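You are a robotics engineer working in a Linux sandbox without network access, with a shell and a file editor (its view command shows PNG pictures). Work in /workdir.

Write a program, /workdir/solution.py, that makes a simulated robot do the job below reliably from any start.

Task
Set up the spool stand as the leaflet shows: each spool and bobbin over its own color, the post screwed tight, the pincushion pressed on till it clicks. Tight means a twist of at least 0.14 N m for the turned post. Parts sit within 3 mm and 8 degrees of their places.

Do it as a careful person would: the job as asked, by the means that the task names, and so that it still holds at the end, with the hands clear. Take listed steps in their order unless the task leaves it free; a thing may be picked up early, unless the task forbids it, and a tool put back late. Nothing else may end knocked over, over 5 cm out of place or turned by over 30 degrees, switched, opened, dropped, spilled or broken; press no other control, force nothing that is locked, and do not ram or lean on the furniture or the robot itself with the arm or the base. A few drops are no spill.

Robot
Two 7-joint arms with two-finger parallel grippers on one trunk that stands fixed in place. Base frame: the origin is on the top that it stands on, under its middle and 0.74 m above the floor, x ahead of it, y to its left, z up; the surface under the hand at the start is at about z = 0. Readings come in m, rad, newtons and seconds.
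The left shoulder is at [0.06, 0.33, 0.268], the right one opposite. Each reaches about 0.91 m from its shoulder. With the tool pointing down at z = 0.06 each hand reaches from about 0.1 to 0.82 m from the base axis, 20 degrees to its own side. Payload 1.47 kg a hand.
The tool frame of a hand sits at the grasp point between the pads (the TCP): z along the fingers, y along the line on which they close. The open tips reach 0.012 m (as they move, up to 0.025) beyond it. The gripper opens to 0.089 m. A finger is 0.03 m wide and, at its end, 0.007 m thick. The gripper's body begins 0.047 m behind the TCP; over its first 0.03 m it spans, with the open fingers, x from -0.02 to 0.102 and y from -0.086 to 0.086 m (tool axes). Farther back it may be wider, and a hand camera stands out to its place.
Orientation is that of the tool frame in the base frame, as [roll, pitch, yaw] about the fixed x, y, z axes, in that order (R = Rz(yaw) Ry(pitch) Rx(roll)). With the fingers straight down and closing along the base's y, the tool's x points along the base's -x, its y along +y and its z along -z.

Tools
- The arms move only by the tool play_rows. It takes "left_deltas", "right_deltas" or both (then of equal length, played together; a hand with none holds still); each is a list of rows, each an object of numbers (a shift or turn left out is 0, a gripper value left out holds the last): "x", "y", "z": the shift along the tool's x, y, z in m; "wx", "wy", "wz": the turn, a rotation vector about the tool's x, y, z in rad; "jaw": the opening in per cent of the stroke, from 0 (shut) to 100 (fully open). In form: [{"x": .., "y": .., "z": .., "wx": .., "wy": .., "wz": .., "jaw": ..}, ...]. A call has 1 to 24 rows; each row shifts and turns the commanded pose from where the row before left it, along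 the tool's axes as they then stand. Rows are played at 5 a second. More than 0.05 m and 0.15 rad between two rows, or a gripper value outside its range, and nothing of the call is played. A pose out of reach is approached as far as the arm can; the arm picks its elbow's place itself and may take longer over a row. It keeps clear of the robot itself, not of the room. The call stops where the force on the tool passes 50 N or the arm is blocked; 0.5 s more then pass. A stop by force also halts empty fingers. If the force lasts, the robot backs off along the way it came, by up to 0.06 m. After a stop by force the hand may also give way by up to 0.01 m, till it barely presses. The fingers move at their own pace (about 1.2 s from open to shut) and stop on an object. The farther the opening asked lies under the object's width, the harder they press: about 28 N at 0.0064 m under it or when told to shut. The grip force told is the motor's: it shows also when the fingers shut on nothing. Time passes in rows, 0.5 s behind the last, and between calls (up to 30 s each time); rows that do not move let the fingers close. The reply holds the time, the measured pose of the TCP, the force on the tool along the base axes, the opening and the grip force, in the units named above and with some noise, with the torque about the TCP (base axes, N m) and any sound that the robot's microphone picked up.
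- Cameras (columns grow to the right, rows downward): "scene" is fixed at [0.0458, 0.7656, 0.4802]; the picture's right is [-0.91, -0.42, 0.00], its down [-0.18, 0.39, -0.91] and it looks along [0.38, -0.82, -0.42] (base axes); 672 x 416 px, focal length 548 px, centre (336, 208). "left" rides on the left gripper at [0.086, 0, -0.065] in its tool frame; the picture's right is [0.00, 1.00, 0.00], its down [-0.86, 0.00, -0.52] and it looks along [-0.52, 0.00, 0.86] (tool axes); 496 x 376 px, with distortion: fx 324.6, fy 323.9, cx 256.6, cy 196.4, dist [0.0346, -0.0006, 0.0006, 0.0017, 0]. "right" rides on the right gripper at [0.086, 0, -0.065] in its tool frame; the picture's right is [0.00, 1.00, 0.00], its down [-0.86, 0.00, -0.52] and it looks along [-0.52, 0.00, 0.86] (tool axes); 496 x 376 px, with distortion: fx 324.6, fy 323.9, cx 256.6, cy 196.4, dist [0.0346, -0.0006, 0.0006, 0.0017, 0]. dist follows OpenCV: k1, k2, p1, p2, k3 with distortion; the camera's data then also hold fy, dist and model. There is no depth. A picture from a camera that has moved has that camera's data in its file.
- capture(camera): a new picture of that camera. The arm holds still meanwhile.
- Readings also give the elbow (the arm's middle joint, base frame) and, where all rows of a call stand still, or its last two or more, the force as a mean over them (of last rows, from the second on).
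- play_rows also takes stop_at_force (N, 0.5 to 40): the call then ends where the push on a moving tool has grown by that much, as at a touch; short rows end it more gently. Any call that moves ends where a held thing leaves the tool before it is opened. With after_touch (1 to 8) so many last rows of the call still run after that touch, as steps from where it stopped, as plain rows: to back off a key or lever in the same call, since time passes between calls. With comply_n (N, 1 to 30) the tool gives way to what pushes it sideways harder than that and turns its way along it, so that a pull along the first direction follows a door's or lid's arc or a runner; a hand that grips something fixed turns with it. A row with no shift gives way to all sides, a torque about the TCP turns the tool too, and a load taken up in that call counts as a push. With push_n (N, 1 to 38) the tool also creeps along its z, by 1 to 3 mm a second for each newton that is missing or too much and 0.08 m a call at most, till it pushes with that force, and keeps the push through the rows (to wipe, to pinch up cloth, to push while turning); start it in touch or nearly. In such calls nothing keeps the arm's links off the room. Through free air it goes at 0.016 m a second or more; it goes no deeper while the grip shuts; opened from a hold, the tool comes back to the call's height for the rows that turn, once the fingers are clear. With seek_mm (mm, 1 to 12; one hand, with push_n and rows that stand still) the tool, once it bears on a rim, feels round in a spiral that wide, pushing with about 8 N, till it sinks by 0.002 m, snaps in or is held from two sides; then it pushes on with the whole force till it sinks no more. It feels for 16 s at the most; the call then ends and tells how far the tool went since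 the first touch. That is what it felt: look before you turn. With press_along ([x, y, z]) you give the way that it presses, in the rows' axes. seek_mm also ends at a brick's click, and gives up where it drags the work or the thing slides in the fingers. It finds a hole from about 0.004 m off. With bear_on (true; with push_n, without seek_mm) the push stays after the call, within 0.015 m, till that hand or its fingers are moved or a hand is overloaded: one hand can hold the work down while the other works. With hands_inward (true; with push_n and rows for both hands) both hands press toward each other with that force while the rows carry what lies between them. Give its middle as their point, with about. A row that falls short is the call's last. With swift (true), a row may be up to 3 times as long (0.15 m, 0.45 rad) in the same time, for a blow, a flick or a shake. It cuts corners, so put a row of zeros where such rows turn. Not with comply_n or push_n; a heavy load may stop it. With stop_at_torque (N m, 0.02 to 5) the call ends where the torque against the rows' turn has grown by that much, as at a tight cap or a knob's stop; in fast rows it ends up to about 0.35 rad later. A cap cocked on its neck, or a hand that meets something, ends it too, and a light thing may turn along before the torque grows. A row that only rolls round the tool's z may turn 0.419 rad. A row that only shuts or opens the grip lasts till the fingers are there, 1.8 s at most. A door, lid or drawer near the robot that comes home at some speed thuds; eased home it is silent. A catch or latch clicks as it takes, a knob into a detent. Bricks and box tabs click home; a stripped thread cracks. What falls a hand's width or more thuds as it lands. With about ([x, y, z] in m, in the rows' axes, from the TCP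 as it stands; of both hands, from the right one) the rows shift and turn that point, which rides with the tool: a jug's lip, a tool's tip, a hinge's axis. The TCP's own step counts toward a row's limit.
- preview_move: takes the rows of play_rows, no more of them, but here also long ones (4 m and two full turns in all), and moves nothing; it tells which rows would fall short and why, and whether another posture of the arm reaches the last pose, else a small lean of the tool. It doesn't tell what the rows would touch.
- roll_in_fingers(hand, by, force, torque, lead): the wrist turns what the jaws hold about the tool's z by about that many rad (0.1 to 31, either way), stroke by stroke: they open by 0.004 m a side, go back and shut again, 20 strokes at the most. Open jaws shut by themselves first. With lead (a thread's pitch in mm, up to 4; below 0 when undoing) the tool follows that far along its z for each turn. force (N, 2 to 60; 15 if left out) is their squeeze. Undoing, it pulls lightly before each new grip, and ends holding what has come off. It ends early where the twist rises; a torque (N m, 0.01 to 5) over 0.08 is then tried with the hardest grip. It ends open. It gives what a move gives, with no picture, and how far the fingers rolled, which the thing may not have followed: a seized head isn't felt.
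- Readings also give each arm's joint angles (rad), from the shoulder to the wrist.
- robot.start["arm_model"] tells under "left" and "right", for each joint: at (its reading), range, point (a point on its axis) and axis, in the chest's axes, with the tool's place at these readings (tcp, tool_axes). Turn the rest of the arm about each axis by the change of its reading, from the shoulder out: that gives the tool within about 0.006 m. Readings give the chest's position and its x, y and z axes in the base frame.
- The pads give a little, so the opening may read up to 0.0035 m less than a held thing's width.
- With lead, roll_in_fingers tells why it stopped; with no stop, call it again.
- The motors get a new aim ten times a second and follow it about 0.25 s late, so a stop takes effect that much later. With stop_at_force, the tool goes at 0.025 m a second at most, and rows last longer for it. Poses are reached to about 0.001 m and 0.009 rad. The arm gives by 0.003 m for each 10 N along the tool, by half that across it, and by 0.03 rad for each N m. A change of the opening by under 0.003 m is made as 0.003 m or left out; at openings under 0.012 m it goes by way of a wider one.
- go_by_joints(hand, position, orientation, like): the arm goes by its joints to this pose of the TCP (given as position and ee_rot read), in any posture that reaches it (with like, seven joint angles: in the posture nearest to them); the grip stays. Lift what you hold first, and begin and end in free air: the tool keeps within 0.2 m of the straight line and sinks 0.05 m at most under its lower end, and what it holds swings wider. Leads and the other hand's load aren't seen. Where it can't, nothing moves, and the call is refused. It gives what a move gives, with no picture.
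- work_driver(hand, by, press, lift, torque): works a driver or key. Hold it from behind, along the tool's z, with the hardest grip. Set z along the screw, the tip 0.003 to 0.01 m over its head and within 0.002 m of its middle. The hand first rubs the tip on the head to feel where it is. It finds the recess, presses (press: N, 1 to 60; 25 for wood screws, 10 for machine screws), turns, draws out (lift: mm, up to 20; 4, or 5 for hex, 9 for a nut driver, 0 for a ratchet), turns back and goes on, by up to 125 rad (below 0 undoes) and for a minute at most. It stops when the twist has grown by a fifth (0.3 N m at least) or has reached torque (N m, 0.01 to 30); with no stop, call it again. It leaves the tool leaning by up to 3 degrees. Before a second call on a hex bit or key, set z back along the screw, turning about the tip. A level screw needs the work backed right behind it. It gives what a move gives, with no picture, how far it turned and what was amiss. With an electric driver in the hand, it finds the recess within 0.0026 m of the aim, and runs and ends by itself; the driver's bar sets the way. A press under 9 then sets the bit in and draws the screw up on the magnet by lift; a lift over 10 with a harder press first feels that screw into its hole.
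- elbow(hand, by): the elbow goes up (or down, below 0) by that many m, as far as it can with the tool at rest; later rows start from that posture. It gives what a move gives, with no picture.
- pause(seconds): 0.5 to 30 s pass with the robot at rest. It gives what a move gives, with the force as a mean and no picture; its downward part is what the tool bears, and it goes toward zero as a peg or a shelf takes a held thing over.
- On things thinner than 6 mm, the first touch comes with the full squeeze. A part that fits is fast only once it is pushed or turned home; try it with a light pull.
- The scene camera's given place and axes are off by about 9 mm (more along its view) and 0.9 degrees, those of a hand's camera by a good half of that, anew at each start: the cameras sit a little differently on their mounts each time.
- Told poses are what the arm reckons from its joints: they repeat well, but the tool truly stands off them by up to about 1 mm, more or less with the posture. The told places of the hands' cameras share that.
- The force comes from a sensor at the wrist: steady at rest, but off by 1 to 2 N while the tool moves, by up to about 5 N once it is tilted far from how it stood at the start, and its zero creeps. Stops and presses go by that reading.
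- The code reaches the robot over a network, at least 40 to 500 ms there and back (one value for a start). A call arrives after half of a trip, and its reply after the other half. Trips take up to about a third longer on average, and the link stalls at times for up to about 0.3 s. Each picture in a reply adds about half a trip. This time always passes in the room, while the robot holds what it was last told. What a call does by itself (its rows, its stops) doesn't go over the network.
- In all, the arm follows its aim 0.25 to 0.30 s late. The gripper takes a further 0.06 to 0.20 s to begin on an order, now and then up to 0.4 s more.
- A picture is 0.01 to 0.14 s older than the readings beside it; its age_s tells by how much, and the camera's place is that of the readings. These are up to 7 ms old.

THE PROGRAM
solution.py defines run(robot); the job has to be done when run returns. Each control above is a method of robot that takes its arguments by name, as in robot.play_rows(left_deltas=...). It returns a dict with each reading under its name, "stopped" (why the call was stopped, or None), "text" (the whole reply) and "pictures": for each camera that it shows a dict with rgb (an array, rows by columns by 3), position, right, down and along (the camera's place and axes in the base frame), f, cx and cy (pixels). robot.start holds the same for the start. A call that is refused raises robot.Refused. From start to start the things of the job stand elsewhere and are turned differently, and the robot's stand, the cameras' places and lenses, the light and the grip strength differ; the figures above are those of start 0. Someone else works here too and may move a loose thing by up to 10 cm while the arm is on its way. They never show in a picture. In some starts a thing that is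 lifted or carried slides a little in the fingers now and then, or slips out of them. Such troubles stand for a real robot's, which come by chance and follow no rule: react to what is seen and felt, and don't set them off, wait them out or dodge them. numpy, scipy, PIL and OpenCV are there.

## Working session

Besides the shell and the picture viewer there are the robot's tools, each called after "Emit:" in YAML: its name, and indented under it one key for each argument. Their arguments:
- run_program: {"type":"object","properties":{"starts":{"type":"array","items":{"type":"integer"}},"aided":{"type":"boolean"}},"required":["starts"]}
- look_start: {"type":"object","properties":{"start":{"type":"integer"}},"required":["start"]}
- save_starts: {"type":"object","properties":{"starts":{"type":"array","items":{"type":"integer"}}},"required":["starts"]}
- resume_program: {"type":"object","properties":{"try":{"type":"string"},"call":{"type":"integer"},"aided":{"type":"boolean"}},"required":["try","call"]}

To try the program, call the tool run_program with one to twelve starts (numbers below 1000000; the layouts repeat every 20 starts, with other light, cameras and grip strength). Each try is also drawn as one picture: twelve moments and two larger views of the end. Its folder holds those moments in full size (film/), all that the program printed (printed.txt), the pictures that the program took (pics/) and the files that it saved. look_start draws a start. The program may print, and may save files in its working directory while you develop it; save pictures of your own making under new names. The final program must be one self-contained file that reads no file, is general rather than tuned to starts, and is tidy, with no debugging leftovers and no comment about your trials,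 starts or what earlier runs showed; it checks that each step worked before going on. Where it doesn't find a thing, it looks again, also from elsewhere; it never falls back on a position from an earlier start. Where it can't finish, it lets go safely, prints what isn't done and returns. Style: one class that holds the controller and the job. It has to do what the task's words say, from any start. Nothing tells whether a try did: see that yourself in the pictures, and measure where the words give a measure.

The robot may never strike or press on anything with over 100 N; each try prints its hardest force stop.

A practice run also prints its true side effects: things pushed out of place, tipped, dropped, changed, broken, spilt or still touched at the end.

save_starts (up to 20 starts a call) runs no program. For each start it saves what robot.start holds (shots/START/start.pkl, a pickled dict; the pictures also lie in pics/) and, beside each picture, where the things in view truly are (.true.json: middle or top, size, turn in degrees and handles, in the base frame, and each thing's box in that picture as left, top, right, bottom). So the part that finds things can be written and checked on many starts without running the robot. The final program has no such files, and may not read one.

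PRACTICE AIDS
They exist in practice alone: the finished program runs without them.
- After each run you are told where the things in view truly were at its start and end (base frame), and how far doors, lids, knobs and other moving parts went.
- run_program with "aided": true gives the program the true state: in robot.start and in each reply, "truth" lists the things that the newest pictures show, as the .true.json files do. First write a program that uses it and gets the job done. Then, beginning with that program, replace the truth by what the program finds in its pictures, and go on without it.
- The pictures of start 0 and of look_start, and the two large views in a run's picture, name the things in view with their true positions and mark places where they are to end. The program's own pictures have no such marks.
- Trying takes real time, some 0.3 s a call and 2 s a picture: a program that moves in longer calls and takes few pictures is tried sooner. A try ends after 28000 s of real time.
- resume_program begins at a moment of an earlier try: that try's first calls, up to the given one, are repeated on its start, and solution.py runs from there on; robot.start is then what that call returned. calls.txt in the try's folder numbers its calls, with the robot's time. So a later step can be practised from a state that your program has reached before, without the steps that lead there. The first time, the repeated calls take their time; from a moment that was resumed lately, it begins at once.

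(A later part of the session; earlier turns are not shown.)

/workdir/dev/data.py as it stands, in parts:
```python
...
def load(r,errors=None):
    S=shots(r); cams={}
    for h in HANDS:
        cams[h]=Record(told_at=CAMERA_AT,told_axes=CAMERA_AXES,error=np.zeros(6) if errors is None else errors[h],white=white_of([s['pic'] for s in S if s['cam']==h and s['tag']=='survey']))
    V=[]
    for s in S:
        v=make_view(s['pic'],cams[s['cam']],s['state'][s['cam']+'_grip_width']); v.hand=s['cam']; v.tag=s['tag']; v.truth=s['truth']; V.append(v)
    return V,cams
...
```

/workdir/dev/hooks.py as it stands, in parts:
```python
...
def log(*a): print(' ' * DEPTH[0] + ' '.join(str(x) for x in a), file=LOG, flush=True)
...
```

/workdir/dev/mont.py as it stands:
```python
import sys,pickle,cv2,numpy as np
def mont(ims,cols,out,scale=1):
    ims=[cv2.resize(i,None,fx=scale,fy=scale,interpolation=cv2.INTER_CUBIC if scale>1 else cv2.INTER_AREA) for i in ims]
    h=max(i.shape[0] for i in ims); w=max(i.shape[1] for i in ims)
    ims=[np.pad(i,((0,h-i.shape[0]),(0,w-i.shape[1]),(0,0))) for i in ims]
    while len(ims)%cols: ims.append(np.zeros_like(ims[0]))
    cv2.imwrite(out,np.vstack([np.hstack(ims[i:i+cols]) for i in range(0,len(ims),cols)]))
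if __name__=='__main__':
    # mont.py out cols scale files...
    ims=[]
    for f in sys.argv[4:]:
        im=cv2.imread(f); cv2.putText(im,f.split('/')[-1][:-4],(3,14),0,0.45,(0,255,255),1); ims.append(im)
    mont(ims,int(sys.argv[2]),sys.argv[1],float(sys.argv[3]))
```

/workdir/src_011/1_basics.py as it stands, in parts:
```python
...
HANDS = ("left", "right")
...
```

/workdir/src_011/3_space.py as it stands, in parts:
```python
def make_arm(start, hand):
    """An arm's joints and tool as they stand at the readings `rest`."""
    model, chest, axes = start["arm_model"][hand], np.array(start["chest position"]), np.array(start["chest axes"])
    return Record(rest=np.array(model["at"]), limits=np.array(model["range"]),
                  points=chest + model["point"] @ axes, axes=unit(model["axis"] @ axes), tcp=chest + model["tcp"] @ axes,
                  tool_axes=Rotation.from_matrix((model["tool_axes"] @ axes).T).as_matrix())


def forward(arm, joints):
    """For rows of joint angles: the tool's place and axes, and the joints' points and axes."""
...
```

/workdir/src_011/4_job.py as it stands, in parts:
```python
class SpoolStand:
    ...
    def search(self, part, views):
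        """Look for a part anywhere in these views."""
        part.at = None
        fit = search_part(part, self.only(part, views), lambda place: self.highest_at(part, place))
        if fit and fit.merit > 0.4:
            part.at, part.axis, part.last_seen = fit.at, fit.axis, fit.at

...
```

```bash
cd /workdir && for r in runs/011_start*; do echo $r; grep -h -A1 "fit_base\|> mount\|> inspect" $r/log.txt | grep "fit_base\|base True\|base False\|> mount\|> inspect" | cut -c1-100 | sed 's/  */ /g' | tr '\n' ' ' | sed 's/> /\n> /g' | grep fit_base; done
```

```text
runs/011_start0
> mount right post  fit_base [361.3 -16.5 -0. ] seen 0.78 matched 0.92  base True [361.3 -16.5 -0. ] 101.06 [ 0.3 -0.5]  
> mount left red spool  fit_base [360.9 -16.1 0. ] seen 0.86 matched 0.82  base True [360.9 -16.1 0. ] 100.83 [-0.1 -0.1]  
> mount left red spool  fit_base [361.2 -15.9 0.2] seen 0.86 matched 0.82  base True [361.2 -15.9 0.2] 100.72 [0.2 0.1]  
> mount left red spool  fit_base [360.3 -17.1 0.1] seen 0.89 matched 0.95  base True [360.3 -17.1 0.1] 100.83 [-0.7 -1.1]  
> mount left yellow spool  fit_base [359.7 -17.8 0.3] seen 0.78 matched 0.90  base True [359.7 -17.8 0.3] 100.80 [-1.3 -1.8]  
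> mount right yellow spool  fit_base [356.9 -17.3 0.2] seen 0.69 matched 0.79  base True [356.9 -17.3 0.2] 96.52 [-0.1 -0.3]  
> mount left red bobbin  fit_base [354.9 -18.5 -0.2] seen 0.46 matched 0.80  base True [354.9 -18.5 -0.2] 95.51 [-0.1 -1.5]  
> mount right yellow bobbin  fit_base [355.6 -17.5 0.2] seen 0.56 matched 0.77  base True [355.6 -17.5 0.2] 95.61 [ 0.6 -0.5]  
> mount left pincushion  fit_base [354.4 -18.2 -0.8] seen 0.60 matched 0.88  base True [354.4 -18.2 -0.8] 95.61 [-0.6 -1.2] 
> inspect  fit_base [355.3 -16.8 0.6] seen 0.73 matched 0.95  base True [355.3 -16.8 0.6] 95.60 [0.3 0.2]  fit_base [355.4 -18.1 -0.2] seen 0.62 matched 0.92  base True [355.4 -18.1 -0.2] 95.65 [ 0.4 -1.1]  fit_base [355.5 -17.4 -0.2] seen 0.57 matched 0.96  base True [355.5 -17.4 -0.2] 95.80 [ 0.5 -0.4] 
runs/011_start21
> mount right post  fit_base [ 289.4 -110.8 0.2] seen 0.85 matched 0.85  base True [ 289.4 -110.8 0.2] 120.11 [-0.6 -0.8]  
> mount left red spool  fit_base [ 289.2 -109.1 -0. ] seen 0.82 matched 0.93  base True [ 289.2 -109.1 -0. ] 120.04 [-0.8 0.9]  
> mount left yellow spool  fit_base [ 289.5 -109.4 -0.4] seen 0.68 matched 0.84  base True [ 289.5 -109.4 -0.4] 119.96 [-0.5 0.6]  
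> mount left blue spool  fit_base [ 289.1 -109.4 -0.1] seen 0.55 matched 0.95  base True [ 289.1 -109.4 -0.1] 120.05 [-0.9 0.6]  
> mount right red bobbin  fit_base [ 289.5 -110.3 0.3] seen 0.57 matched 0.70  base True [ 289.5 -110.3 0.3] 119.98 [-0.5 -0.3]  
> mount left yellow bobbin  fit_base [ 289.3 -109.2 -0.4] seen 0.41 matched 0.70  base True [ 289.3 -109.2 -0.4] 119.87 [-0.7 0.8]  
> mount left blue bobbin  fit_base [ 289.2 -109.5 -0.2] seen 0.51 matched 0.83  base True [ 289.2 -109.5 -0.2] 120.06 [-0.8 0.5] 
> inspect  fit_base [ 289.8 -111.4 0.2] seen 0.38 matched 0.96  base True [ 289.8 -111.4 0.2] 120.00 [-0.2 -1.4]  fit_base [ 289.6 -110.6 0. ] seen 0.54 matched 0.84  base True [ 289.6 -110.6 0. ] 120.10 [-0.4 -0.6]  fit_base [ 289.3 -111.2 -0.2] seen 0.54 matched 0.86  base True [ 289.3 -111.2 -0.2] 119.80 [-0.7 -1.2] 
runs/011_start24
> mount right post  fit_base [353.3 -0.1 -0.1] seen 0.82 matched 0.94  base True [353.3 -0.1 -0.1] 118.77 [0.3 0.9]  
> mount left red spool  fit_base [353.4 -0.3 -0.1] seen 0.85 matched 0.95  base True [353.4 -0.3 -0.1] 118.51 [0.4 0.7]  
> mount left yellow spool  fit_base [353.3 -0.9 0.1] seen 0.75 matched 0.93  base True [353.3 -0.9 0.1] 118.48 [0.3 0.1]  
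> mount left blue spool  fit_base [354. -1. -0.5] seen 0.64 matched 0.85  base True [354. -1. -0.5] 118.54 [1. 0.]  
> mount left red bobbin  fit_base [351.2 1.1 -0.1] seen 0.33 matched 0.51  base True [354. -1. -0.5] 118.54 [ 3. -1.]  
> mount left yellow bobbin  fit_base [352.1 0.8 -0.2] seen 0.26 matched 0.95  base True [352.1 0.8 -0.2] 119.84 [1.1 0.8]  
> mount right yellow bobbin  fit_base [348.9 0.6 0.1] seen 0.32 matched 0.66  base True [348.9 0.6 0.1] 118.10 [-0.1 0.6]  
> mount left blue bobbin  fit_base [349. -0.2 -0.1] seen 0.41 matched 0.63  base True [349. -0.2 -0.1] 117.85 [1. 0.8] 
> inspect  fit_base [349.3 -0.5 -0. ] seen 0.43 matched 0.87  base True [349.3 -0.5 -0. ] 117.75 [1.3 0.5]  fit_base [349. 0.8 -0.1] seen 0.48 matched 0.96  base True [349. 0.8 -0.1] 118.20 [1. 1.8]  fit_base [347.4 0.7 -0.4] seen 0.57 matched 0.86  base True [347.4 0.7 -0.4] 118.03 [-0.6 1.7] 
```

```bash
cd /workdir && for r in runs/011_start*; do echo $r; grep -h -A2 "> sits" $r/log.txt | grep -v "^--" | cut -c1-200 | sed 's/  */ /g' | tr '\n' ' ' | sed 's/> sits/\n/g' ; echo; done; grep -n -B3 -A3 "has been moved" runs/011_start24/log.txt | cut -c1-200 | head -30
```

```text
runs/011_start0
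 
 post  fit_outline [361.6 -15.1 69.7] [0.02 0.01 1. ] merit 0.54 share 0.46 seen [1.] matched [0.59]  True  
 red spool  fit_outline [353. 29. 39.8] [-0. -0. 1.] merit 0.02 share -0.56 seen [1.] matched [0.17]  False  
 red spool  fit_outline [353. 28.8 39.5] [-0.01 -0. 1. ] merit 0.06 share -0.40 seen [1. 0.86] matched [0.17 0.18]  False  
 red spool  fit_outline [352.9 28.9 39.5] [-0.01 -0. 1. ] merit 0.09 share -0.31 seen [1. 0.86 0.22] matched [0.2 0.19 0.05]  False  
 red spool  fit_outline [352.7 28.9 40.5] [-0. 0.09 1. ] merit 0.22 share 0.13 seen [1.] matched [0.26]  False  
 red spool  fit_outline [352.7 28.4 40.2] [0. 0.07 1. ] merit 0.24 share 0.09 seen [1. 0.79] matched [0.24 0.29]  False  
 red spool  fit_outline [352.8 28.3 40.2] [0. 0.06 1. ] merit 0.25 share 0.11 seen [1. 0.8 0.18] matched [0.27 0.29 0.04]  False  
 red spool  fit_outline [352.3 27.8 41.1] [-0.01 -0.03 1. ] merit 0.52 share 0.69 seen [0.71] matched [0.57]  True  
 yellow spool  fit_outline [324.9 -47.8 40.5] [-0. 0. 1.] merit 0.22 share 0.30 seen [0.84] matched [0.22]  False  
 yellow spool  fit_outline [324.8 -47.8 40.9] [-0. -0. 1.] merit 0.24 share 0.17 seen [0.84 1. ] matched [0.26 0.22]  False  
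 yellow spool  fit_outline [324.9 -47.8 40.9] [-0. -0. 1.] merit 0.21 share 0.15 seen [0.84 1. 0.18] matched [0.22 0.22 0. ]  False  
 yellow spool  fit_outline [320.6 -43.4 44.7] [0.01 0. 1. ] merit 0.61 share 0.94 seen [0.66] matched [0.65]  False  
 yellow spool  fit_outline [318.9 -44.9 40.6] [-0. 0. 1.] merit 0.62 share 0.85 seen [0.68 1. ] matched [0.45 0.56]  True  
 red bobbin  fit_outline [350.6 27. 66.4] [ 0.01 -0. 1. ] merit 0.80 share 0.89 seen [1.] matched [0.82]  True  
 yellow bobbin  fit_outline [320.4 -43.6 70.5] [-0. 0. 1.] merit 0.77 share 0.97 seen [1.] matched [0.76]  False  
 yellow bobbin  fit_outline [319. -45. 66.6] [-0. 0.03 1. ] merit 0.76 share 0.96 seen [1. 1.] matched [0.66 0.61]  True  
 pincushion  fit_outline [355.6 -18.3 130.7] [0. 0.09 1. ] merit 0.60 share 0.53 seen [1.] matched [0.65]  True  
 post  fit_outline [355.7 -17.6 67.5] [-0. 0. 1.] merit 0.58 share 0.16 seen [0.37 0.49 0.49] matched [0.53 0.67 0.78]  True  
 red spool  fit_outline [350.9 27.9 38.2] [-0. -0.05 1. ] merit 0.60 share 0.39 seen [0.84 0.86 0.21] matched [0.59 0.62 0.49]  True  
 yellow spool  fit_outline [318.5 -44.7 38.4] [-0. -0. 1.] merit 0.64 share 0.56 seen [0.87 0.41 0.86] matched [0.64 0.47 0.59]  True  
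 red bobbin  fit_outline [351. 27.6 66.5] [0. 0. 1.] merit 0.89 share 0.87 seen [1. 1. 0.] matched [0.76 0.86 0. ]  True  
 yellow bobbin  fit_outline [318.6 -44.7 67.1] [ 0. -0. 1.] merit 0.92 share 0.97 seen [1. 0.32 1. ] matched [0.82 0.87 0.75]  True  
 pincushion  fit_outline [355.7 -17.6 131.4] [-0.01 0. 1. ] merit 0.88 share 0.70 seen [1. 1. 1.] matched [0.82 0.76 0.79]  True 
runs/011_start21
 
 red spool  fit_outline [268.5 -70.3 43.8] [ 0.03 -0.01 1. ] merit 0.57 share 0.64 seen [0.99] matched [0.58]  False  
 red spool  fit_outline [266.1 -69.8 40.2] [-0. -0.01 1. ] merit 0.68 share 0.76 seen [1. 1.] matched [0.55 0.64]  True  
 yellow spool  fit_outline [ 266.1 -151.3 41.5] [0. 0.01 1. ] merit 0.53 share 0.42 seen [1.] matched [0.59]  True  
 blue spool  fit_outline [ 336.2 -110. 41.3] [-0. -0.01 1. ] merit 0.56 share 0.52 seen [1.] matched [0.6]  True  
 red bobbin  fit_outline [267.4 -69.6 69.8] [0. 0. 1.] merit 0.80 share 0.93 seen [1.] matched [0.81]  True  
 yellow bobbin  fit_outline [ 266.4 -150.6 70.2] [ 0. -0. 1.] merit 0.85 share 0.92 seen [1.] matched [0.87]  False  
 yellow bobbin  fit_outline [ 265.8 -148.4 66.2] [ 0.03 -0. 1. ] merit 0.86 share 0.93 seen [1. 1.] matched [0.7 0.83]  True  
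 blue bobbin  fit_outline [ 335.4 -110.4 69. ] [ 0. -0. 1.] merit 0.85 share 0.87 seen [1.] matched [0.88]  True  
 red spool  fit_outline [266.1 -71.3 38.2] [-0. -0.04 1. ] merit 0.63 share 0.50 seen [0.65 0.85 0.86] matched [0.62 0.61 0.54]  True  
 yellow spool  fit_outline [ 265.6 -151.2 39.2] [ 0. -0.02 1. ] merit 0.61 share 0.65 seen [0.86 0.87 0.86] matched [0.49 0.55 0.51]  True  
 blue spool  fit_outline [ 335.9 -111.2 37.6] [-0. -0.04 1. ] merit 0.56 share 0.38 seen [0.86 0.86 0.87] matched [0.53 0.52 0.53]  True  
 red bobbin  fit_outline [266.1 -71.4 66.9] [-0. 0. 1.] merit 0.93 share 0.82 seen [1. 1. 1.] matched [0.89 0.76 0.83]  True  
 yellow bobbin  fit_outline [ 265.9 -150.2 67.3] [-0. 0.01 1. ] merit 0.90 share 0.90 seen [1. 1. 1.] matched [0.75 0.76 0.79]  True  
 blue bobbin  fit_outline [ 334.9 -110.5 67.1] [-0. 0.01 1. ] merit 0.97 share 0.77 seen [1. 1. 1.] matched [0.81 0.89 0.93]  True 
runs/011_start24
 
 post  fit_outline [353. 1.6 70.1] [0. 0.01 1. ] merit 0.66 share 0.72 seen [1.] matched [0.68]  False  
 post  fit_outline [353.2 -0.1 66. ] [-0. -0. 1.] merit 0.63 share 0.52 seen [1. 1.] matched [0.58 0.6 ]  True  
 red spool  fit_outline [333.1 40.5 41.6] [-0. -0.03 1. ] merit 0.58 share 0.74 seen [0.88] matched [0.59]  True  
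 yellow spool  fit_outline [329.3 -42.4 42.7] [-0. -0. 1.] merit 0.58 share 0.69 seen [1.] matched [0.58]  False  
 yellow spool  fit_outline [329.8 -39.9 40.2] [-0. -0. 1.] merit 0.61 share 0.80 seen [1. 1.] matched [0.49 0.51]  True  
 blue spool  fit_outline [399.7 -0.3 38.8] [ 0. -0.01 1. ] merit 0.39 share 0.55 seen [0.94] matched [0.38]  True  
 red bobbin  fit_outline [332. 38.7 64.4] [0. 0. 1.] merit 0.34 share 0.83 seen [0.81] matched [0.26]  False  
 red bobbin  fit_outline [332.1 39.4 65.6] [0. 0. 1.] merit 0.30 share 0.65 seen [0.8 0.93] matched [0.2 0.17]  False  
 red bobbin  fit_outline [331.5 39.7 66.3] [0. 0. 1.] merit 0.33 share 0.68 seen [0.86 0.97 0.79] matched [0.19 0.18 0.22]  False  
 yellow bobbin  fit_outline [328.9 -39. 66.8] [0. 0. 1.] merit 0.26 share 0.74 seen [0.76] matched [0.18]  False  
 yellow bobbin  fit_outline [329.1 -38.4 64.5] [ 0. -0. 1.] merit 0.33 share 0.70 seen [0.75 0.8 ] matched [0.14 0.28]  False  
 yellow bobbin  fit_outline [328.8 -38.5 65.4] [ 0. -0. 1.] merit 0.29 share 0.71 seen [0.77 0.83 0.66] matched [0.14 0.14 0.16]  False  
 yellow bobbin  fit_outline [324.7 -37.5 70.2] [0. 0. 1.] merit 0.78 share 0.88 seen [1.] matched [0.79]  False  
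 yellow bobbin  fit_outline [323.2 -38.9 66.5] [0.04 0. 1. ] merit 0.85 share 0.90 seen [1. 1.] matched [0.74 0.77]  True  
 blue bobbin  fit_outline [395.8 -3. 68.7] [ 0.03 -0. 1. ] merit 0.83 share 0.83 seen [1.] matched [0.87]  True  
 post  fit_outline [348.3 0.3 65.5] [-0. -0.01 1. ] merit 0.67 share 0.32 seen [1. 0.96 0.89] matched [0.68 0.73 0.58]  True  
 red spool  fit_outline [326.8 41.1 38.8] [ 0.02 -0.04 1. ] merit 0.61 share 0.50 seen [0. 0.86 0.85] matched [0.25 0.6 0.6 ]  True  
 yellow spool  fit_outline [323.9 -38.8 38.6] [ 0.03 -0.03 1. ] merit 0.61 share 0.58 seen [0.86 0.52 0.86] matched [0.56 0.54 0.55]  True  
 blue spool  fit_outline [393.9 -1.1 38.2] [ 0.01 -0.02 1. ] merit 0.56 share 0.43 seen [0.86 0.85 0.86] matched [0.53 0.53 0.5 ]  True  
 red bobbin  fit_outline [327.1 40.8 66. ] [0. 0. 1.] merit 0.92 share 0.87 seen [0. 1. 1.] matched [0. 0.89 0.79]  True  
 yellow bobbin  fit_outline [323.1 -38.8 66.2] [ 0. -0. 1.] merit 0.87 share 0.92 seen [1. 0.71 1. ] matched [0.68 0.83 0.73]  True  
 blue bobbin  fit_outline [394.3 -2. 66.2] [ 0. -0. 1.] merit 0.91 share 0.77 seen [1. 1. 1.] matched [0.78 0.88 0.77]  True 
729-  #408 t1104 play r 2  p[ 332.5 -356.    96.2] w64.4 F[ 0.5 -1.  -1.6] q[ 0.36  0.22 -0.1   2.32 -0.41  1.45  2.83]   
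730-  #409 capture right
731-  fit_outline [ 328.  -360.7   23.6] [ 0.    0.01 -1.  ] merit 0.53 share 0.30 seen [1. 1. 1.] matched [0.65 0.49 0.42]
732:  !! grip RuntimeError('it has been moved')
733- > recover
734- > measure right pincushion
735-  #410 t1106 play r 2  p[ 332.8 -356.1  121. ] w64.4 F[ 0.2 -1.1 -1.7] q[ 0.36  0.16 -0.09  2.31 -0.41  1.51  2.8 ]   
--
748-  #418 t1129 play r 2  p[ 332.7 -355.9   95.8] w64.0 F[ 0.4 -0.8 -1.7] q[ 0.35  0.24 -0.11  2.29 -0.38  1.46  2.84]   
749-  #419 capture right
750-  fit_outline [ 327.5 -360.6   24.2] [-0.02  0.02 -1.  ] merit 0.51 share 0.26 seen [1. 1. 1.] matched [0.52 0.54 0.45]
751:  !! grip RuntimeError('it has been moved')
752- > recover
753- > measure right pincushion
754-  #420 t1131 play r 2  p[ 332.7 -356.1  121. ] w64.0 F[ 0.1 -0.9 -1.4] q[ 0.35  0.18 -0.11  2.28 -0.38  1.53  2.83]   
--
767-  #428 t1155 play r 2  p[ 333.2 -356.6   95.6] w64.0 F[ 0.  -0.7 -1.3] q[ 0.35  0.25 -0.12  2.28 -0.36  1.47  2.84]   
768-  #429 capture right
769-  fit_outline [ 327.9 -360.6   23.6] [-0.01  0.02 -1.  ] merit 0.53 share 0.27 seen [1. 1. 1.] matched [0.51 0.62 0.45]
770:  !! grip RuntimeError('it has been moved')
771- > recover
772- > measure right pincushion
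773-  #430 t1157 play r 2  p[ 333.  -356.3  120.4] w64.0 F[-0.1 -1.  -1.4] q[ 0.35  0.19 -0.12  2.27 -0.36  1.53  2.83]   
--
786-  #438 t1181 play r 2  p[ 333.2 -356.2   95.8] w64.0 F[ 0.2 -0.9 -1.6] q[ 0.37  0.24 -0.12  2.3  -0.38  1.46  2.83]   
787-  #439 capture right
788-  fit_outline [ 327.8 -360.6   23.7] [-0.01  0.02 -1.  ] merit 0.53 share 0.28 seen [1. 1. 1.] matched [0.51 0.62 0.44]
789:  !! grip RuntimeError('it has been moved')
790- > recover
791- > measure right pincushion
```

```bash
cd /workdir && awk '/> mount left blue spool/,/> measure left red bobbin/' runs/011_start24/log.txt | cut -c1-330;  awk '/> mount left yellow bobbin/,/> sits/' runs/011_start24/log.txt | cut -c1-330 | head -40
```

```text
 > mount left blue spool
  #262 t750 play l 2  p[293.1 337.  118. ] w29.3 F[ 0.4  0.5 -0.2] q[ 1.03 -0.11 -0.31  2.74 -0.79  1.41  2.76]   
  #263 t754 go_b l   p[406.5 -14.4 165.9] w29.3 F[ 0.7 -0.1 -0.1] q[ 0.82  0.56  0.02  1.45 -0.12  1.66 -0.18]   
  #264 t756 play l 2  p[406.5 -14.1 140.8] w29.3 F[ 0.5  0.2 -0.1] q[ 0.82  0.58  0.02  1.49 -0.12  1.59 -0.18]   
  #265 capture left
  > check_hold
   fit_held [-2.3  0.8 21.8] [-0.5  -0.   -0.87] merit 0.54 share 0.74 seen [0.78] matched [0.57]
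   held [-2.3  0.8 21.8] [-0.496 -0.    -0.868] blue spool at [399.3  -3.3 123.1] tilt 0 az -56 | ERR [-0.7 -0.3  0.1] true tilt 180 (#265)
  > check_base
   fit_base [354.   -1.   -0.5] seen 0.64 matched 0.85
   base True [354.   -1.   -0.5] 118.54 [1. 0.]
  #266 t758 play l 1  p[407.1 -12.5 139.3] w29.3 F[0.4 0.1 0. ] q[ 0.82  0.58  0.02  1.49 -0.12  1.59 -0.18]   
  > thread_on left blue spool
   #267 t764 play l 24 {'stop_at_force': 3.0} p[406.6 -13.4  94.7] w29.3 F[-0.7 -0.1 -0.3] q[ 0.81  0.62  0.03  1.55 -0.12  1.48 -0.17] stopped in row 24 (left hand): the force on the tool changed by as much as was asked; the commanded pose now lies on the row's line, as far along as the tool got  
   #268 t766 play l 20 {'stop_at_force': 3.0} p[406.6 -13.3  89.8] w29.3 F[-0.6 -0.1 -0.1] q[ 0.81  0.63  0.03  1.55 -0.12  1.47 -0.17] stopped in row 5 (left hand): the force on the tool changed by as much as was asked; the commanded pose now lies on the row's line, as far along as the tool got  
   #269 t768 play l 17 {'stop_at_force': 3.0} p[406.9 -13.4  83.6] w29.3 F[-0.3  0.1 -0.6] q[ 0.81  0.64  0.03  1.56 -0.12  1.46 -0.16] stopped in row 5 (left hand): the force on the tool changed by as much as was asked; the commanded pose now lies on the row's line, as far along as the tool got  
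   #270 t782 play l 3 {'push_n': 5, 'seek_mm': 5, 'press_along': [0.49, -0.0, 0.87]} p[404.8 -10.   57.8] w29.3 F[ 0.3 -0.4  1. ] q[ 0.8   0.68  0.04  1.57 -0.13  1.41 -0.15] stopped in row 3 (left hand): it sank and bears again, or is held from two sides; the commanded pose is now the measured one ['the left tool went since the
  > release left
   #271 t784 play l 1  p[404.8 -10.   57.7] w37.7 F[ 0.7 -0.2  0.2] q[ 0.8   0.68  0.04  1.57 -0.13  1.41 -0.15]   
   #272 t785 play l 4  p[404.7 -10.2  72.8] w37.7 F[ 0.4 -0.1 -0.2] q[ 0.8   0.65  0.04  1.57 -0.13  1.44 -0.15]   
   #273 t787 play l 3  p[404.8 -10.1 122.5] w37.7 F[ 0.3 -0.1  0. ] q[ 0.8   0.59  0.04  1.52 -0.13  1.55 -0.16]   
  > confirm left blue spool
   #274 capture left
   ** red quilting spool moved [0.332, 0.04, 0.04] (#265) -> [0.329, 0.04, 0.04] tilt 0
   ** blue quilting spool moved [0.4, -0.003, 0.123] (#265) -> [0.398, 0.001, 0.04] tilt 180
   > sits blue spool
    fit_outline [399.7  -0.3  38.8] [ 0.   -0.01  1.  ] merit 0.39 share 0.55 seen [0.94] matched [0.38]
    True
> install red bobbin
 > measure left red bobbin
 > mount left yellow bobbin
  #325 t900 play l 2  p[393.2 279.8 123.5] w19.6 F[ 0.4 -0.1  0.3] q[ 0.14 -0.28  0.    2.66  0.    0.76  0.68]   
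  #326 t902 go_b l   p[329.8 -40.5 178.4] w19.6 F[ 0.5 -0.2  0.1] q[ 0.7   0.02  0.24  2.17 -0.01  0.96 -0.89]   
  #327 t904 play l 3  p[330.1 -40.4 128.4] w19.6 F[ 0.7 -0.1  0.1] q[ 0.7   0.1   0.24  2.23 -0.04  0.81 -0.86]   
  #328 capture left
  > check_hold
   fit_held [ 0.1  0.8 19.6] [ 0.05  0.   -1.  ] merit 0.75 share 1.00 seen [0.64] matched [0.86]
   held [ 0.1  0.8 19.6] [ 0.046  0.    -0.999] yellow bobbin at [329.3 -40.3 108.8] tilt 3 az -104 | ERR [-0.7 -0.3  0.8] true tilt 0 (#328)
  > check_base
   fit_base [352.1   0.8  -0.2] seen 0.26 matched 0.95
   base True [352.1   0.8  -0.2] 119.84 [1.1 0.8]
  #329 t906 play l 1  p[330.1 -38.8 126. ] w19.6 F[ 0.3 -0.1  0.2] q[ 0.68  0.08  0.24  2.27  0.03  0.77 -0.92]   
  > thread_on left yellow bobbin
   #330 t910 play l 21 {'stop_at_force': 3.0} p[329.5 -38.8  95.5] w19.6 F[-0.4 -0.7 -0.1] q[ 0.69  0.14  0.24  2.3   0.    0.68 -0.91] stopped in row 17 (left hand): the force on the tool changed by as much as was asked; the commanded pose now lies on the row's line, as far along as the tool got  
   #331 t912 play l 6 {'stop_at_force': 3.0} p[329.5 -39.1  90.6] w19.6 F[-1.7 -1.7 -0.7] q[ 0.69  0.16  0.24  2.3   0.    0.67 -0.91] stopped in row 5 (left hand): the force on the tool changed by as much as was asked; the commanded pose now lies on the row's line, as far along as the tool got  
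   #332 t914 play l 3 {'stop_at_force': 3.0} p[329.4 -39.1  90.2] w19.6 F[-1.9 -1.5 -0.3] q[ 0.69  0.16  0.24  2.3  -0.    0.66 -0.9 ] stopped in row 3 (left hand): the force on the tool changed by as much as was asked; the commanded pose now lies on the row's line, as far along as the tool got  
   #333 t932 play l 3 {'push_n': 5, 'seek_mm': 5, 'press_along': [-0.05, 0.0, 1.0]} p[324.4 -38.8  87. ] w19.6 F[-1.  -0.8  6.3] q[ 0.69  0.15  0.26  2.32 -0.04  0.64 -0.87]  ['the left tool went since the first touch: [-0.005, 0.0001, -0.0004]'] 
  > release left
   #334 t934 play l 1  p[324.5 -38.6  86.9] w44.0 F[ 0.6 -0.1  0.2] q[ 0.69  0.15  0.26  2.32 -0.05  0.64 -0.87]   
   #335 t935 play l 3  p[324.4 -38.2  99. ] w44.0 F[ 0.3 -0.1  0. ] q[ 0.69  0.12  0.26  2.31 -0.04  0.67 -0.88]   
   #336 t937 play l 3  p[324.4 -37.8 149.2] w44.0 F[0.5 0.  0.1] q[ 0.68  0.02  0.27  2.26  0.    0.82 -0.9 ]   
  > confirm left yellow bobbin
   #337 capture left
   ** yellow quilting spool moved [0.329, -0.04, 0.04] (#328) -> [0.326, -0.04, 0.04] tilt 0
   ** yellow bobbin moved [0.33, -0.04, 0.108] (#328) -> [0.325, -0.039, 0.067] tilt 0
   ** blue quilting spool moved [0.398, 0.001, 0.04] (#328) -> [0.396, -0.002, 0.04] tilt 180
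   > sits yellow bobbin
```

```bash
cd /workdir && for r in runs/011_start*; do grep -h "> grip\|^  fit_outline" $r/log.txt | sed 's/\[[^]]*\] \[[^]]*\] merit/merit/' | tr '\n' ' ' | sed 's/ > grip/\n/g' | sed 's/  */ /g' | grep fit_out | uniq; done | cut -c1-150; grep -h "measure_part" runs/011_start*/log.txt | sed 's/.*merit/merit/' | sort | head -12
```

```text
 right post fit_outline merit 0.77 share 0.50 seen [1. 1. 0.59] matched [0.65 0.86 0.66] 
 right post fit_outline merit 0.73 share 0.35 seen [1. 1. 1.] matched [0.73 0.68 0.74] 
 left red spool fit_outline merit 0.63 share 0.96 seen [1. 1. 1. 1.] matched [0.34 0.51 0.53 0.33] 
 left red spool fit_outline merit 0.61 share 0.97 seen [1. 1. 1.] matched [0.47 0.48 0.31] 
 left red spool fit_outline merit 0.66 share 0.94 seen [1. 1. 1.] matched [0.54 0.57 0.35] 
 left red spool fit_outline merit 0.59 share 0.51 seen [1. 1. 1.] matched [0.52 0.55 0.49] 
 left yellow spool fit_outline merit 0.69 share 0.92 seen [1. 1. 1.] matched [0.55 0.53 0.51] 
 right yellow spool fit_outline merit 0.70 share 0.88 seen [1. 1. 1.] matched [0.57 0.6 0.47] 
 left blue spool fit_outline merit 0.61 share 0.85 seen [1. 1. 1.] matched [0.55 0.45 0.35] 
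 left blue spool fit_outline merit 0.60 share 0.92 seen [1. 1. 1.] matched [0.53 0.46 0.3 ] 
 left blue spool fit_outline merit 0.61 share 0.95 seen [1. 1. 1.] matched [0.51 0.4 0.38] 
 left blue spool fit_outline merit 0.60 share 0.88 seen [1. 1. 1.] matched [0.51 0.46 0.33] 
 left blue spool fit_outline merit 0.64 share 0.91 seen [1. 1. 1.] matched [0.53 0.53 0.37] 
 left blue spool fit_outline merit 0.59 share 0.84 seen [1. 1. 1.] matched [0.47 0.5 0.36] 
 left blue spool fit_outline merit 0.59 share 0.88 seen [1. 1. 1.] matched [0.52 0.47 0.29] 
 left blue spool fit_outline merit 0.62 share 0.84 seen [1. 1. 1.] matched [0.49 0.47 0.44] 
 left blue spool fit_outline merit 0.60 share 0.86 seen [1. 1. 1.] matched [0.5 0.42 0.4 ] 
 left red bobbin fit_outline merit 0.80 share 0.99 seen [1. 1. 1.] matched [0.66 0.8 0.44] 
 right yellow bobbin fit_outline merit 0.93 share 0.95 seen [1. 1. 1.] matched [0.86 0.83 0.66] 
 left pincushion fit_outline merit 0.63 share 0.56 seen [1. 1. 1.] matched [0.69 0.66 0.29] 
 right pincushion fit_outline merit 0.69 share 0.51 seen [1. 1. 1.] matched [0.63 0.68 0.57] fit_outline merit 0.58 share 0.16 seen [0.37 0.49 0.49] m
 right post fit_outline merit 0.69 share 0.73 seen [1. 1. 0.48] matched [0.62 0.54 0.61] 
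 right post fit_outline merit 0.80 share 0.75 seen [1. 1. 1.] matched [0.71 0.66 0.71] 
 left post fit_outline merit 0.65 share 0.34 seen [1. 1. 0.46] matched [0.67 0.68 0.53] 
 left post fit_outline merit 0.66 share 0.42 seen [1. 1. 0.47] matched [0.72 0.63 0.51] 
 left post fit_outline merit 0.65 share 0.40 seen [1. 1. 0.46] matched [0.71 0.64 0.47] 
 left post fit_outline merit 0.66 share 0.43 seen [1. 1. 0.49] matched [0.72 0.6 0.51] 
 left red spool fit_outline merit 0.72 share 0.94 seen [1. 1. 1.] matched [0.6 0.5 0.58] 
 left red spool fit_outline merit 0.74 share 0.76 seen [1. 1. 1.] matched [0.66 0.58 0.64] 
 left yellow spool fit_outline merit 0.69 share 0.73 seen [1. 1. 1.] matched [0.57 0.59 0.56] 
 left blue spool fit_outline merit 0.76 share 0.70 seen [1. 1. 1.] matched [0.62 0.7 0.66] 
 right red bobbin fit_outline merit 0.81 share 0.75 seen [1. 1. 1.] matched [0.85 0.78 0.49] 
 left yellow bobbin fit_outline merit 1.01 share 0.97 seen [1. 1. 1.] matched [0.86 0.87 0.87] 
 left blue bobbin fit_outline merit 0.89 share 0.95 seen [1. 1. 1.] matched [0.97 0.88 0.28] 
 left blue bobbin fit_outline merit 0.94 share 0.59 seen [1. 1. 1.] matched [0.91 0.87 0.86] 
 left blue bobbin fit_outline merit 0.94 share 0.74 seen [1. 1. 1.] matched [0.84 0.85 0.86] fit_outline merit 0.63 share 0.50 seen [0.65 0.85 0.86] m
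 left post fit_outline merit 0.82 share 0.69 seen [1. 1. 0.37] matched [0.7 0.77 0.83] 
 left post fit_outline merit 0.76 share 0.70 seen [1. 1. 0.37] matched [0.71 0.7 0.53] 
 left post fit_outline merit 0.82 share 0.72 seen [1. 1. 0.61] matched [0.69 0.78 0.74] 
 right post fit_outline merit 0.81 share 0.75 seen [1. 1. 1.] matched [0.7 0.69 0.74] 
 left red spool fit_outline merit 0.76 share 0.78 seen [1. 1. 1.] matched [0.66 0.62 0.66] 
 left yellow spool fit_outline merit 0.67 share 0.81 seen [1. 1. 1.] matched [0.55 0.55 0.52] 
 left blue spool fit_outline merit 0.67 share 0.89 seen [1. 1. 1.] matched [0.51 0.41 0.62] 
 left red bobbin fit_outline merit 0.95 share 0.64 seen [1. 1. 1.] matched [0.93 0.81 0.91] 
 left yellow bobbin fit_outline merit 0.89 share 0.27 seen [1. 1. 1.] matched [0.94 0.87 0.93] 
 right yellow bobbin fit_outline merit 0.88 share 0.91 seen [1. 1. 1.] matched [0.76 0.76 0.71] 
 left blue bobbin fit_outline merit 0.98 share 0.74 seen [1. 1. 1.] matched [0.93 0.9 0.85] 
 right pincushion fit_outline merit 0.53 share 0.30 seen [1. 1. 1.] matched [0.65 0.49 0.42] 
 right pincushion fit_outline merit 0.51 share 0.26 seen [1. 1. 1.] matched [0.52 0.54 0.45] 
 right pincushion fit_outline merit 0.53 share 0.27 seen [1. 1. 1.] matched [0.51 0.62 0.45] 
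 right pincushion fit_outline merit 0.53 share 0.28 seen [1. 1. 1.] matched [0.51 0.62 0.44] 
 right pincushion fit_outline merit 0.49 share 0.27 seen [1. 1. 1.] matched [0.46 0.57 0.39] 
 right pincushion fit_outline merit 0.52 share 0.29 seen [1. 1. 1.] matched [0.46 0.62 0.45] 
 right pincushion fit_outline merit 0.52 share 0.27 seen [1. 1. 1.] matched [0.47 0.63 0.43] 
 right pincushion fit_outline merit 0.53 share 0.27 seen [1. 1. 1.] matched [0.48 0.64 0.44] 
 right pincushion fit_outline merit 0.52 share 0.28 seen [1. 1. 1.] matched [0.47 0.62 0.43] fit_outline merit 0.67 share 0.32 seen [1. 0.96 0.89] mat
merit 0.35 share 0.58 seen [0.95 0.95 0.68] matched [0.19 0.28 0.27]
merit 0.36 share 0.50 seen [0.99 0.82] matched [0.31 0.29]
merit 0.46 share 0.30 seen [1.  0.9] matched [0.5  0.42]
merit 0.47 share 0.16 seen [1. 1.] matched [0.59 0.41]
merit 0.49 share 0.33 seen [0.91 1.  ] matched [0.41 0.55]
merit 0.50 share 0.44 seen [0.98 1.  ] matched [0.52 0.41]
merit 0.53 share 0.95 seen [1. 1.] matched [0.27 0.46]
merit 0.59 share 0.70 seen [1. 1.] matched [0.46 0.55]
merit 0.61 share 0.71 seen [1. 1.] matched [0.44 0.6 ]
merit 0.61 share 0.73 seen [1. 1.] matched [0.48 0.55]
merit 0.61 share 0.73 seen [1. 1.] matched [0.49 0.55]
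merit 0.61 share 0.94 seen [1. 1.] matched [0.49 0.45]
```

```bash
cd /workdir && cat > dev/g2.py <<'EOF'
exec(open('dev/data.py').read())
import re
st=pickle.load(open('shots/0/start.pkl','rb')); arms={h:make_arm(st,h) for h in HANDS}
for r in sorted(glob.glob(sys.argv[1])):
    Q={}; W={}; seen=set()
    for l in open(r+'/log.txt'):
        m=re.search(r'#(\d+) t\d+ (\w+) (\w) .* w([\d.]+) F.* q\[([^\]]*)\]',l); ref=re.search(r"#(\d+) go_by_joints REFUSED.*'hand': '(\w+)'.*'like': \[([^\]]*)\]",l)
        if m: n,h,q,kind=m.group(1),{'l':'left','r':'right'}[m.group(3)],np.array(m.group(5).split(),float),m.group(2)
        elif ref: n,h,q,kind=ref.group(1),ref.group(2),np.array(ref.group(3).split(','),float),'REF'
        else: continue
        if kind in('go_b','REF') and h in Q and W[h]<52 and (kind=='REF' or abs(W[h]-float(m.group(4)))<0.5) and W[h]<32:
            path=Q[h]+np.linspace(0,1,21)[:,None]*(q-Q[h]); p,ax,_,_=forward(arms[h],path)
            lean=np.degrees(np.arccos(-ax[:,2,2])); rel=Rotation.from_matrix(ax[0].T@ax[-1]).magnitude()
            g=ax[:,2,:]; tilt=np.degrees(np.arccos(np.clip(g@g[0],-1,1))); tilt2=np.degrees(np.arccos(np.clip(g@g[-1],-1,1)))
            key=(kind,*np.round(q,0),*np.round(Q[h],0))
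            if key not in seen: print(r[-2:],n,kind,h[0],'dq',np.round(q-Q[h],1),'J6',np.round([Q[h][5],q[5]],1),'rot %.0f lean %.0f %.0f %.0f..%.0f'%(np.degrees(rel),lean[0],lean[-1],lean.min(),lean.max()),'gravity turn %.0f over %.0f'%(tilt[-1],(tilt+tilt2).max()-tilt[-1]),'z %.2f %.2f'%(p[0,2],p[-1,2]))
            seen.add(key)
        if m: Q[h]=q; W[h]=float(m.group(4))
EOF
python dev/g2.py 'runs/011*'
```

```text
t0 51 go_b r dq [-0.5  0.3  0.  -0.1  0.9  0.3 -2.6] J6 [1.3 1.6] rot 125 lean 26 68 26..68 gravity turn 94 over 29 z 0.13 0.13
t0 75 go_b r dq [ 0.3  0.3  0.  -0.3 -0.   0.  -0.1] J6 [0.9 0.9] rot 25 lean 0 0 0..0 gravity turn 0 over 0 z 0.18 0.18
t0 113 go_b l dq [ 0.1 -0.4 -0.1  0.1  0.3 -0.7  4. ] J6 [1.6 1. ] rot 137 lean 60 30 30..60 gravity turn 90 over 28 z 0.12 0.17
t0 183 go_b l dq [ 0.2 -0.3  0.2  0.  -0.  -0.2  3.6] J6 [1.2 1. ] rot 180 lean 52 38 38..52 gravity turn 90 over 29 z 0.10 0.16
t0 220 go_b l dq [ 0.1 -0.1  0.1  0.1 -0.1 -0.1  1.4] J6 [0.9 0.7] rot 71 lean 9 8 7..9 gravity turn 2 over 2 z 0.16 0.17
t0 244 go_b l dq [ 0.4  0.4  0.3 -0.6 -0.2  0.2 -1. ] J6 [0.9 1.1] rot 104 lean 7 7 7..8 gravity turn 0 over 2 z 0.12 0.20
t0 286 go_b r dq [-0.  -0.  -0.   0.   0.1  0.  -0.8] J6 [0.7 0.7] rot 39 lean 8 8 7..8 gravity turn 0 over 1 z 0.15 0.17
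t0 320 REF l dq [-0.2 -0.4  0.1 -1.  -0.8  1.7 -0.4] J6 [-1.1  0.6] rot 58 lean 60 38 38..60 gravity turn 23 over 14 z 0.12 0.37
t0 322 REF l dq [-0.1 -0.1  0.  -0.5 -0.6  1.2 -0.1] J6 [-1.   0.2] rot 50 lean 61 31 31..61 gravity turn 34 over 1 z 0.15 0.16
t0 587 go_b l dq [ 0.6 -0.4  0.1  0.4 -0.1 -0.6 -0.1] J6 [1.6 1. ] rot 57 lean 41 7 7..41 gravity turn 34 over 0 z 0.12 0.15
t0 615 go_b r dq [-0.5 -1.   0.1  1.1  0.2 -0.2 -1.3] J6 [1.  0.8] rot 45 lean 8 8 6..8 gravity turn 1 over 4 z 0.11 0.18
21 54 go_b r dq [ 0.7 -0.2  0.1 -0.3 -1.2  0.2  2.3] J6 [1.2 1.5] rot 95 lean 59 30 30..59 gravity turn 89 over 22 z 0.10 0.20
21 77 go_b r dq [ 0.5  0.1  0.  -0.1  0.  -0.   0.2] J6 [1. 1.] rot 18 lean 0 1 0..1 gravity turn 1 over 0 z 0.18 0.18
21 105 REF l dq [-0.5  0.5  0.1 -0.4 -0.3  0.7 -3.6] J6 [0.9 1.6] rot 164 lean 42 67 42..67 gravity turn 109 over 30 z 0.14 0.11
21 188 REF l dq [ 0.   0.1 -0.1 -0.3 -0.7  0.2  3. ] J6 [1.2 1.4] rot 156 lean 65 45 45..65 gravity turn 109 over 32 z 0.14 0.11
21 217 REF l dq [ 0.6  0.2  0.1 -0.2 -1.5 -0.   1.7] J6 [1.3 1.2] rot 91 lean 37 52 28..52 gravity turn 90 over 14 z 0.14 0.16
21 219 go_b l dq [-0.2  0.1  0.1  0.2  0.7 -0.3 -3.1] J6 [1.4 1. ] rot 149 lean 38 53 38..53 gravity turn 90 over 32 z 0.17 0.11
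21 242 go_b l dq [-0.1  0.2 -0.  -0.2 -0.   0.  -0.3] J6 [0.8 0.8] rot 15 lean 1 0 0..1 gravity turn 1 over 0 z 0.13 0.14
21 288 go_b l dq [-0.   0.4  0.  -0.6 -0.   0.2  0.2] J6 [0.7 0.9] rot 10 lean 0 0 0..0 gravity turn 1 over 0 z 0.12 0.14
21 312 go_b r dq [-0.3 -0.6 -0.1  0.5  0.1  0.   0.2] J6 [0.8 0.8] rot 31 lean 0 1 0..1 gravity turn 0 over 1 z 0.10 0.13
21 359 go_b l dq [ 0.4 -0.3  0.   0.2 -0.6 -0.4  3.5] J6 [1.2 0.9] rot 161 lean 45 7 7..45 gravity turn 52 over 27 z 0.12 0.13
21 406 go_b l dq [ 0.2  0.2  0.1 -0.3 -0.   0.1 -1.1] J6 [0.8 0.9] rot 82 lean 0 0 0..0 gravity turn 0 over 0 z 0.12 0.13
24 55 REF l dq [-0.2 -0.   0.1  0.2  0.2 -0.5 -3.6] J6 [1.6 1.1] rot 156 lean 56 30 30..56 gravity turn 85 over 41 z 0.22 0.12
24 57 REF l dq [-0.2  0.   0.1  0.2  0.2 -0.5 -3.5] J6 [1.6 1.1] rot 156 lean 56 30 30..56 gravity turn 84 over 41 z 0.24 0.12
24 99 REF l dq [-0.2 -0.   0.1  0.2  0.2 -0.5 -3.6] J6 [1.6 1.1] rot 156 lean 56 30 30..56 gravity turn 85 over 41 z 0.21 0.12
24 144 go_b l dq [ 0.5  0.2 -0.1  0.  -0.8  0.4  3.2] J6 [0.8 1.2] rot 135 lean 23 67 23..67 gravity turn 85 over 18 z 0.13 0.14
24 151 go_b l dq [ 0. -0.  0.  0.  0.  0. -0.] J6 [1.2 1.2] rot 0 lean 68 68 68..68 gravity turn 0 over 0 z 0.10 0.11
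24 176 go_b r dq [ 0.3  0.3 -0.  -0.5 -0.   0.2  0.4] J6 [1.  1.1] rot 9 lean 0 0 0..0 gravity turn 1 over 0 z 0.18 0.23
24 212 go_b l dq [ 0.2  0.  -0.  -0.2 -0.   0.2  0.2] J6 [0.6 0.7] rot 1 lean 7 7 7..7 gravity turn 1 over 0 z 0.12 0.16
24 235 go_b l dq [ 0.3  0.4  0.3 -0.7 -0.1  0.2 -0.8] J6 [0.9 1.1] rot 86 lean 8 8 8..8 gravity turn 0 over 2 z 0.11 0.19
24 263 go_b l dq [-0.2  0.7  0.3 -1.3  0.7  0.2 -2.9] J6 [1.4 1.7] rot 156 lean 60 31 31..60 gravity turn 91 over 32 z 0.12 0.16
24 289 go_b l dq [ 0.3  0.   0.1 -0.2  0.   0.2  0.8] J6 [0.7 0.9] rot 23 lean 0 1 0..1 gravity turn 1 over 0 z 0.10 0.15
24 326 go_b l dq [ 0.6  0.3  0.2 -0.5 -0.   0.2 -1.6] J6 [0.8 1. ] rot 136 lean 0 0 0..1 gravity turn 1 over 2 z 0.12 0.18
24 359 go_b r dq [ 0.   0.  -0.  -0.   0.   0.  -0.2] J6 [0.9 0.9] rot 13 lean 0 0 0..0 gravity turn 0 over 0 z 0.15 0.15
```

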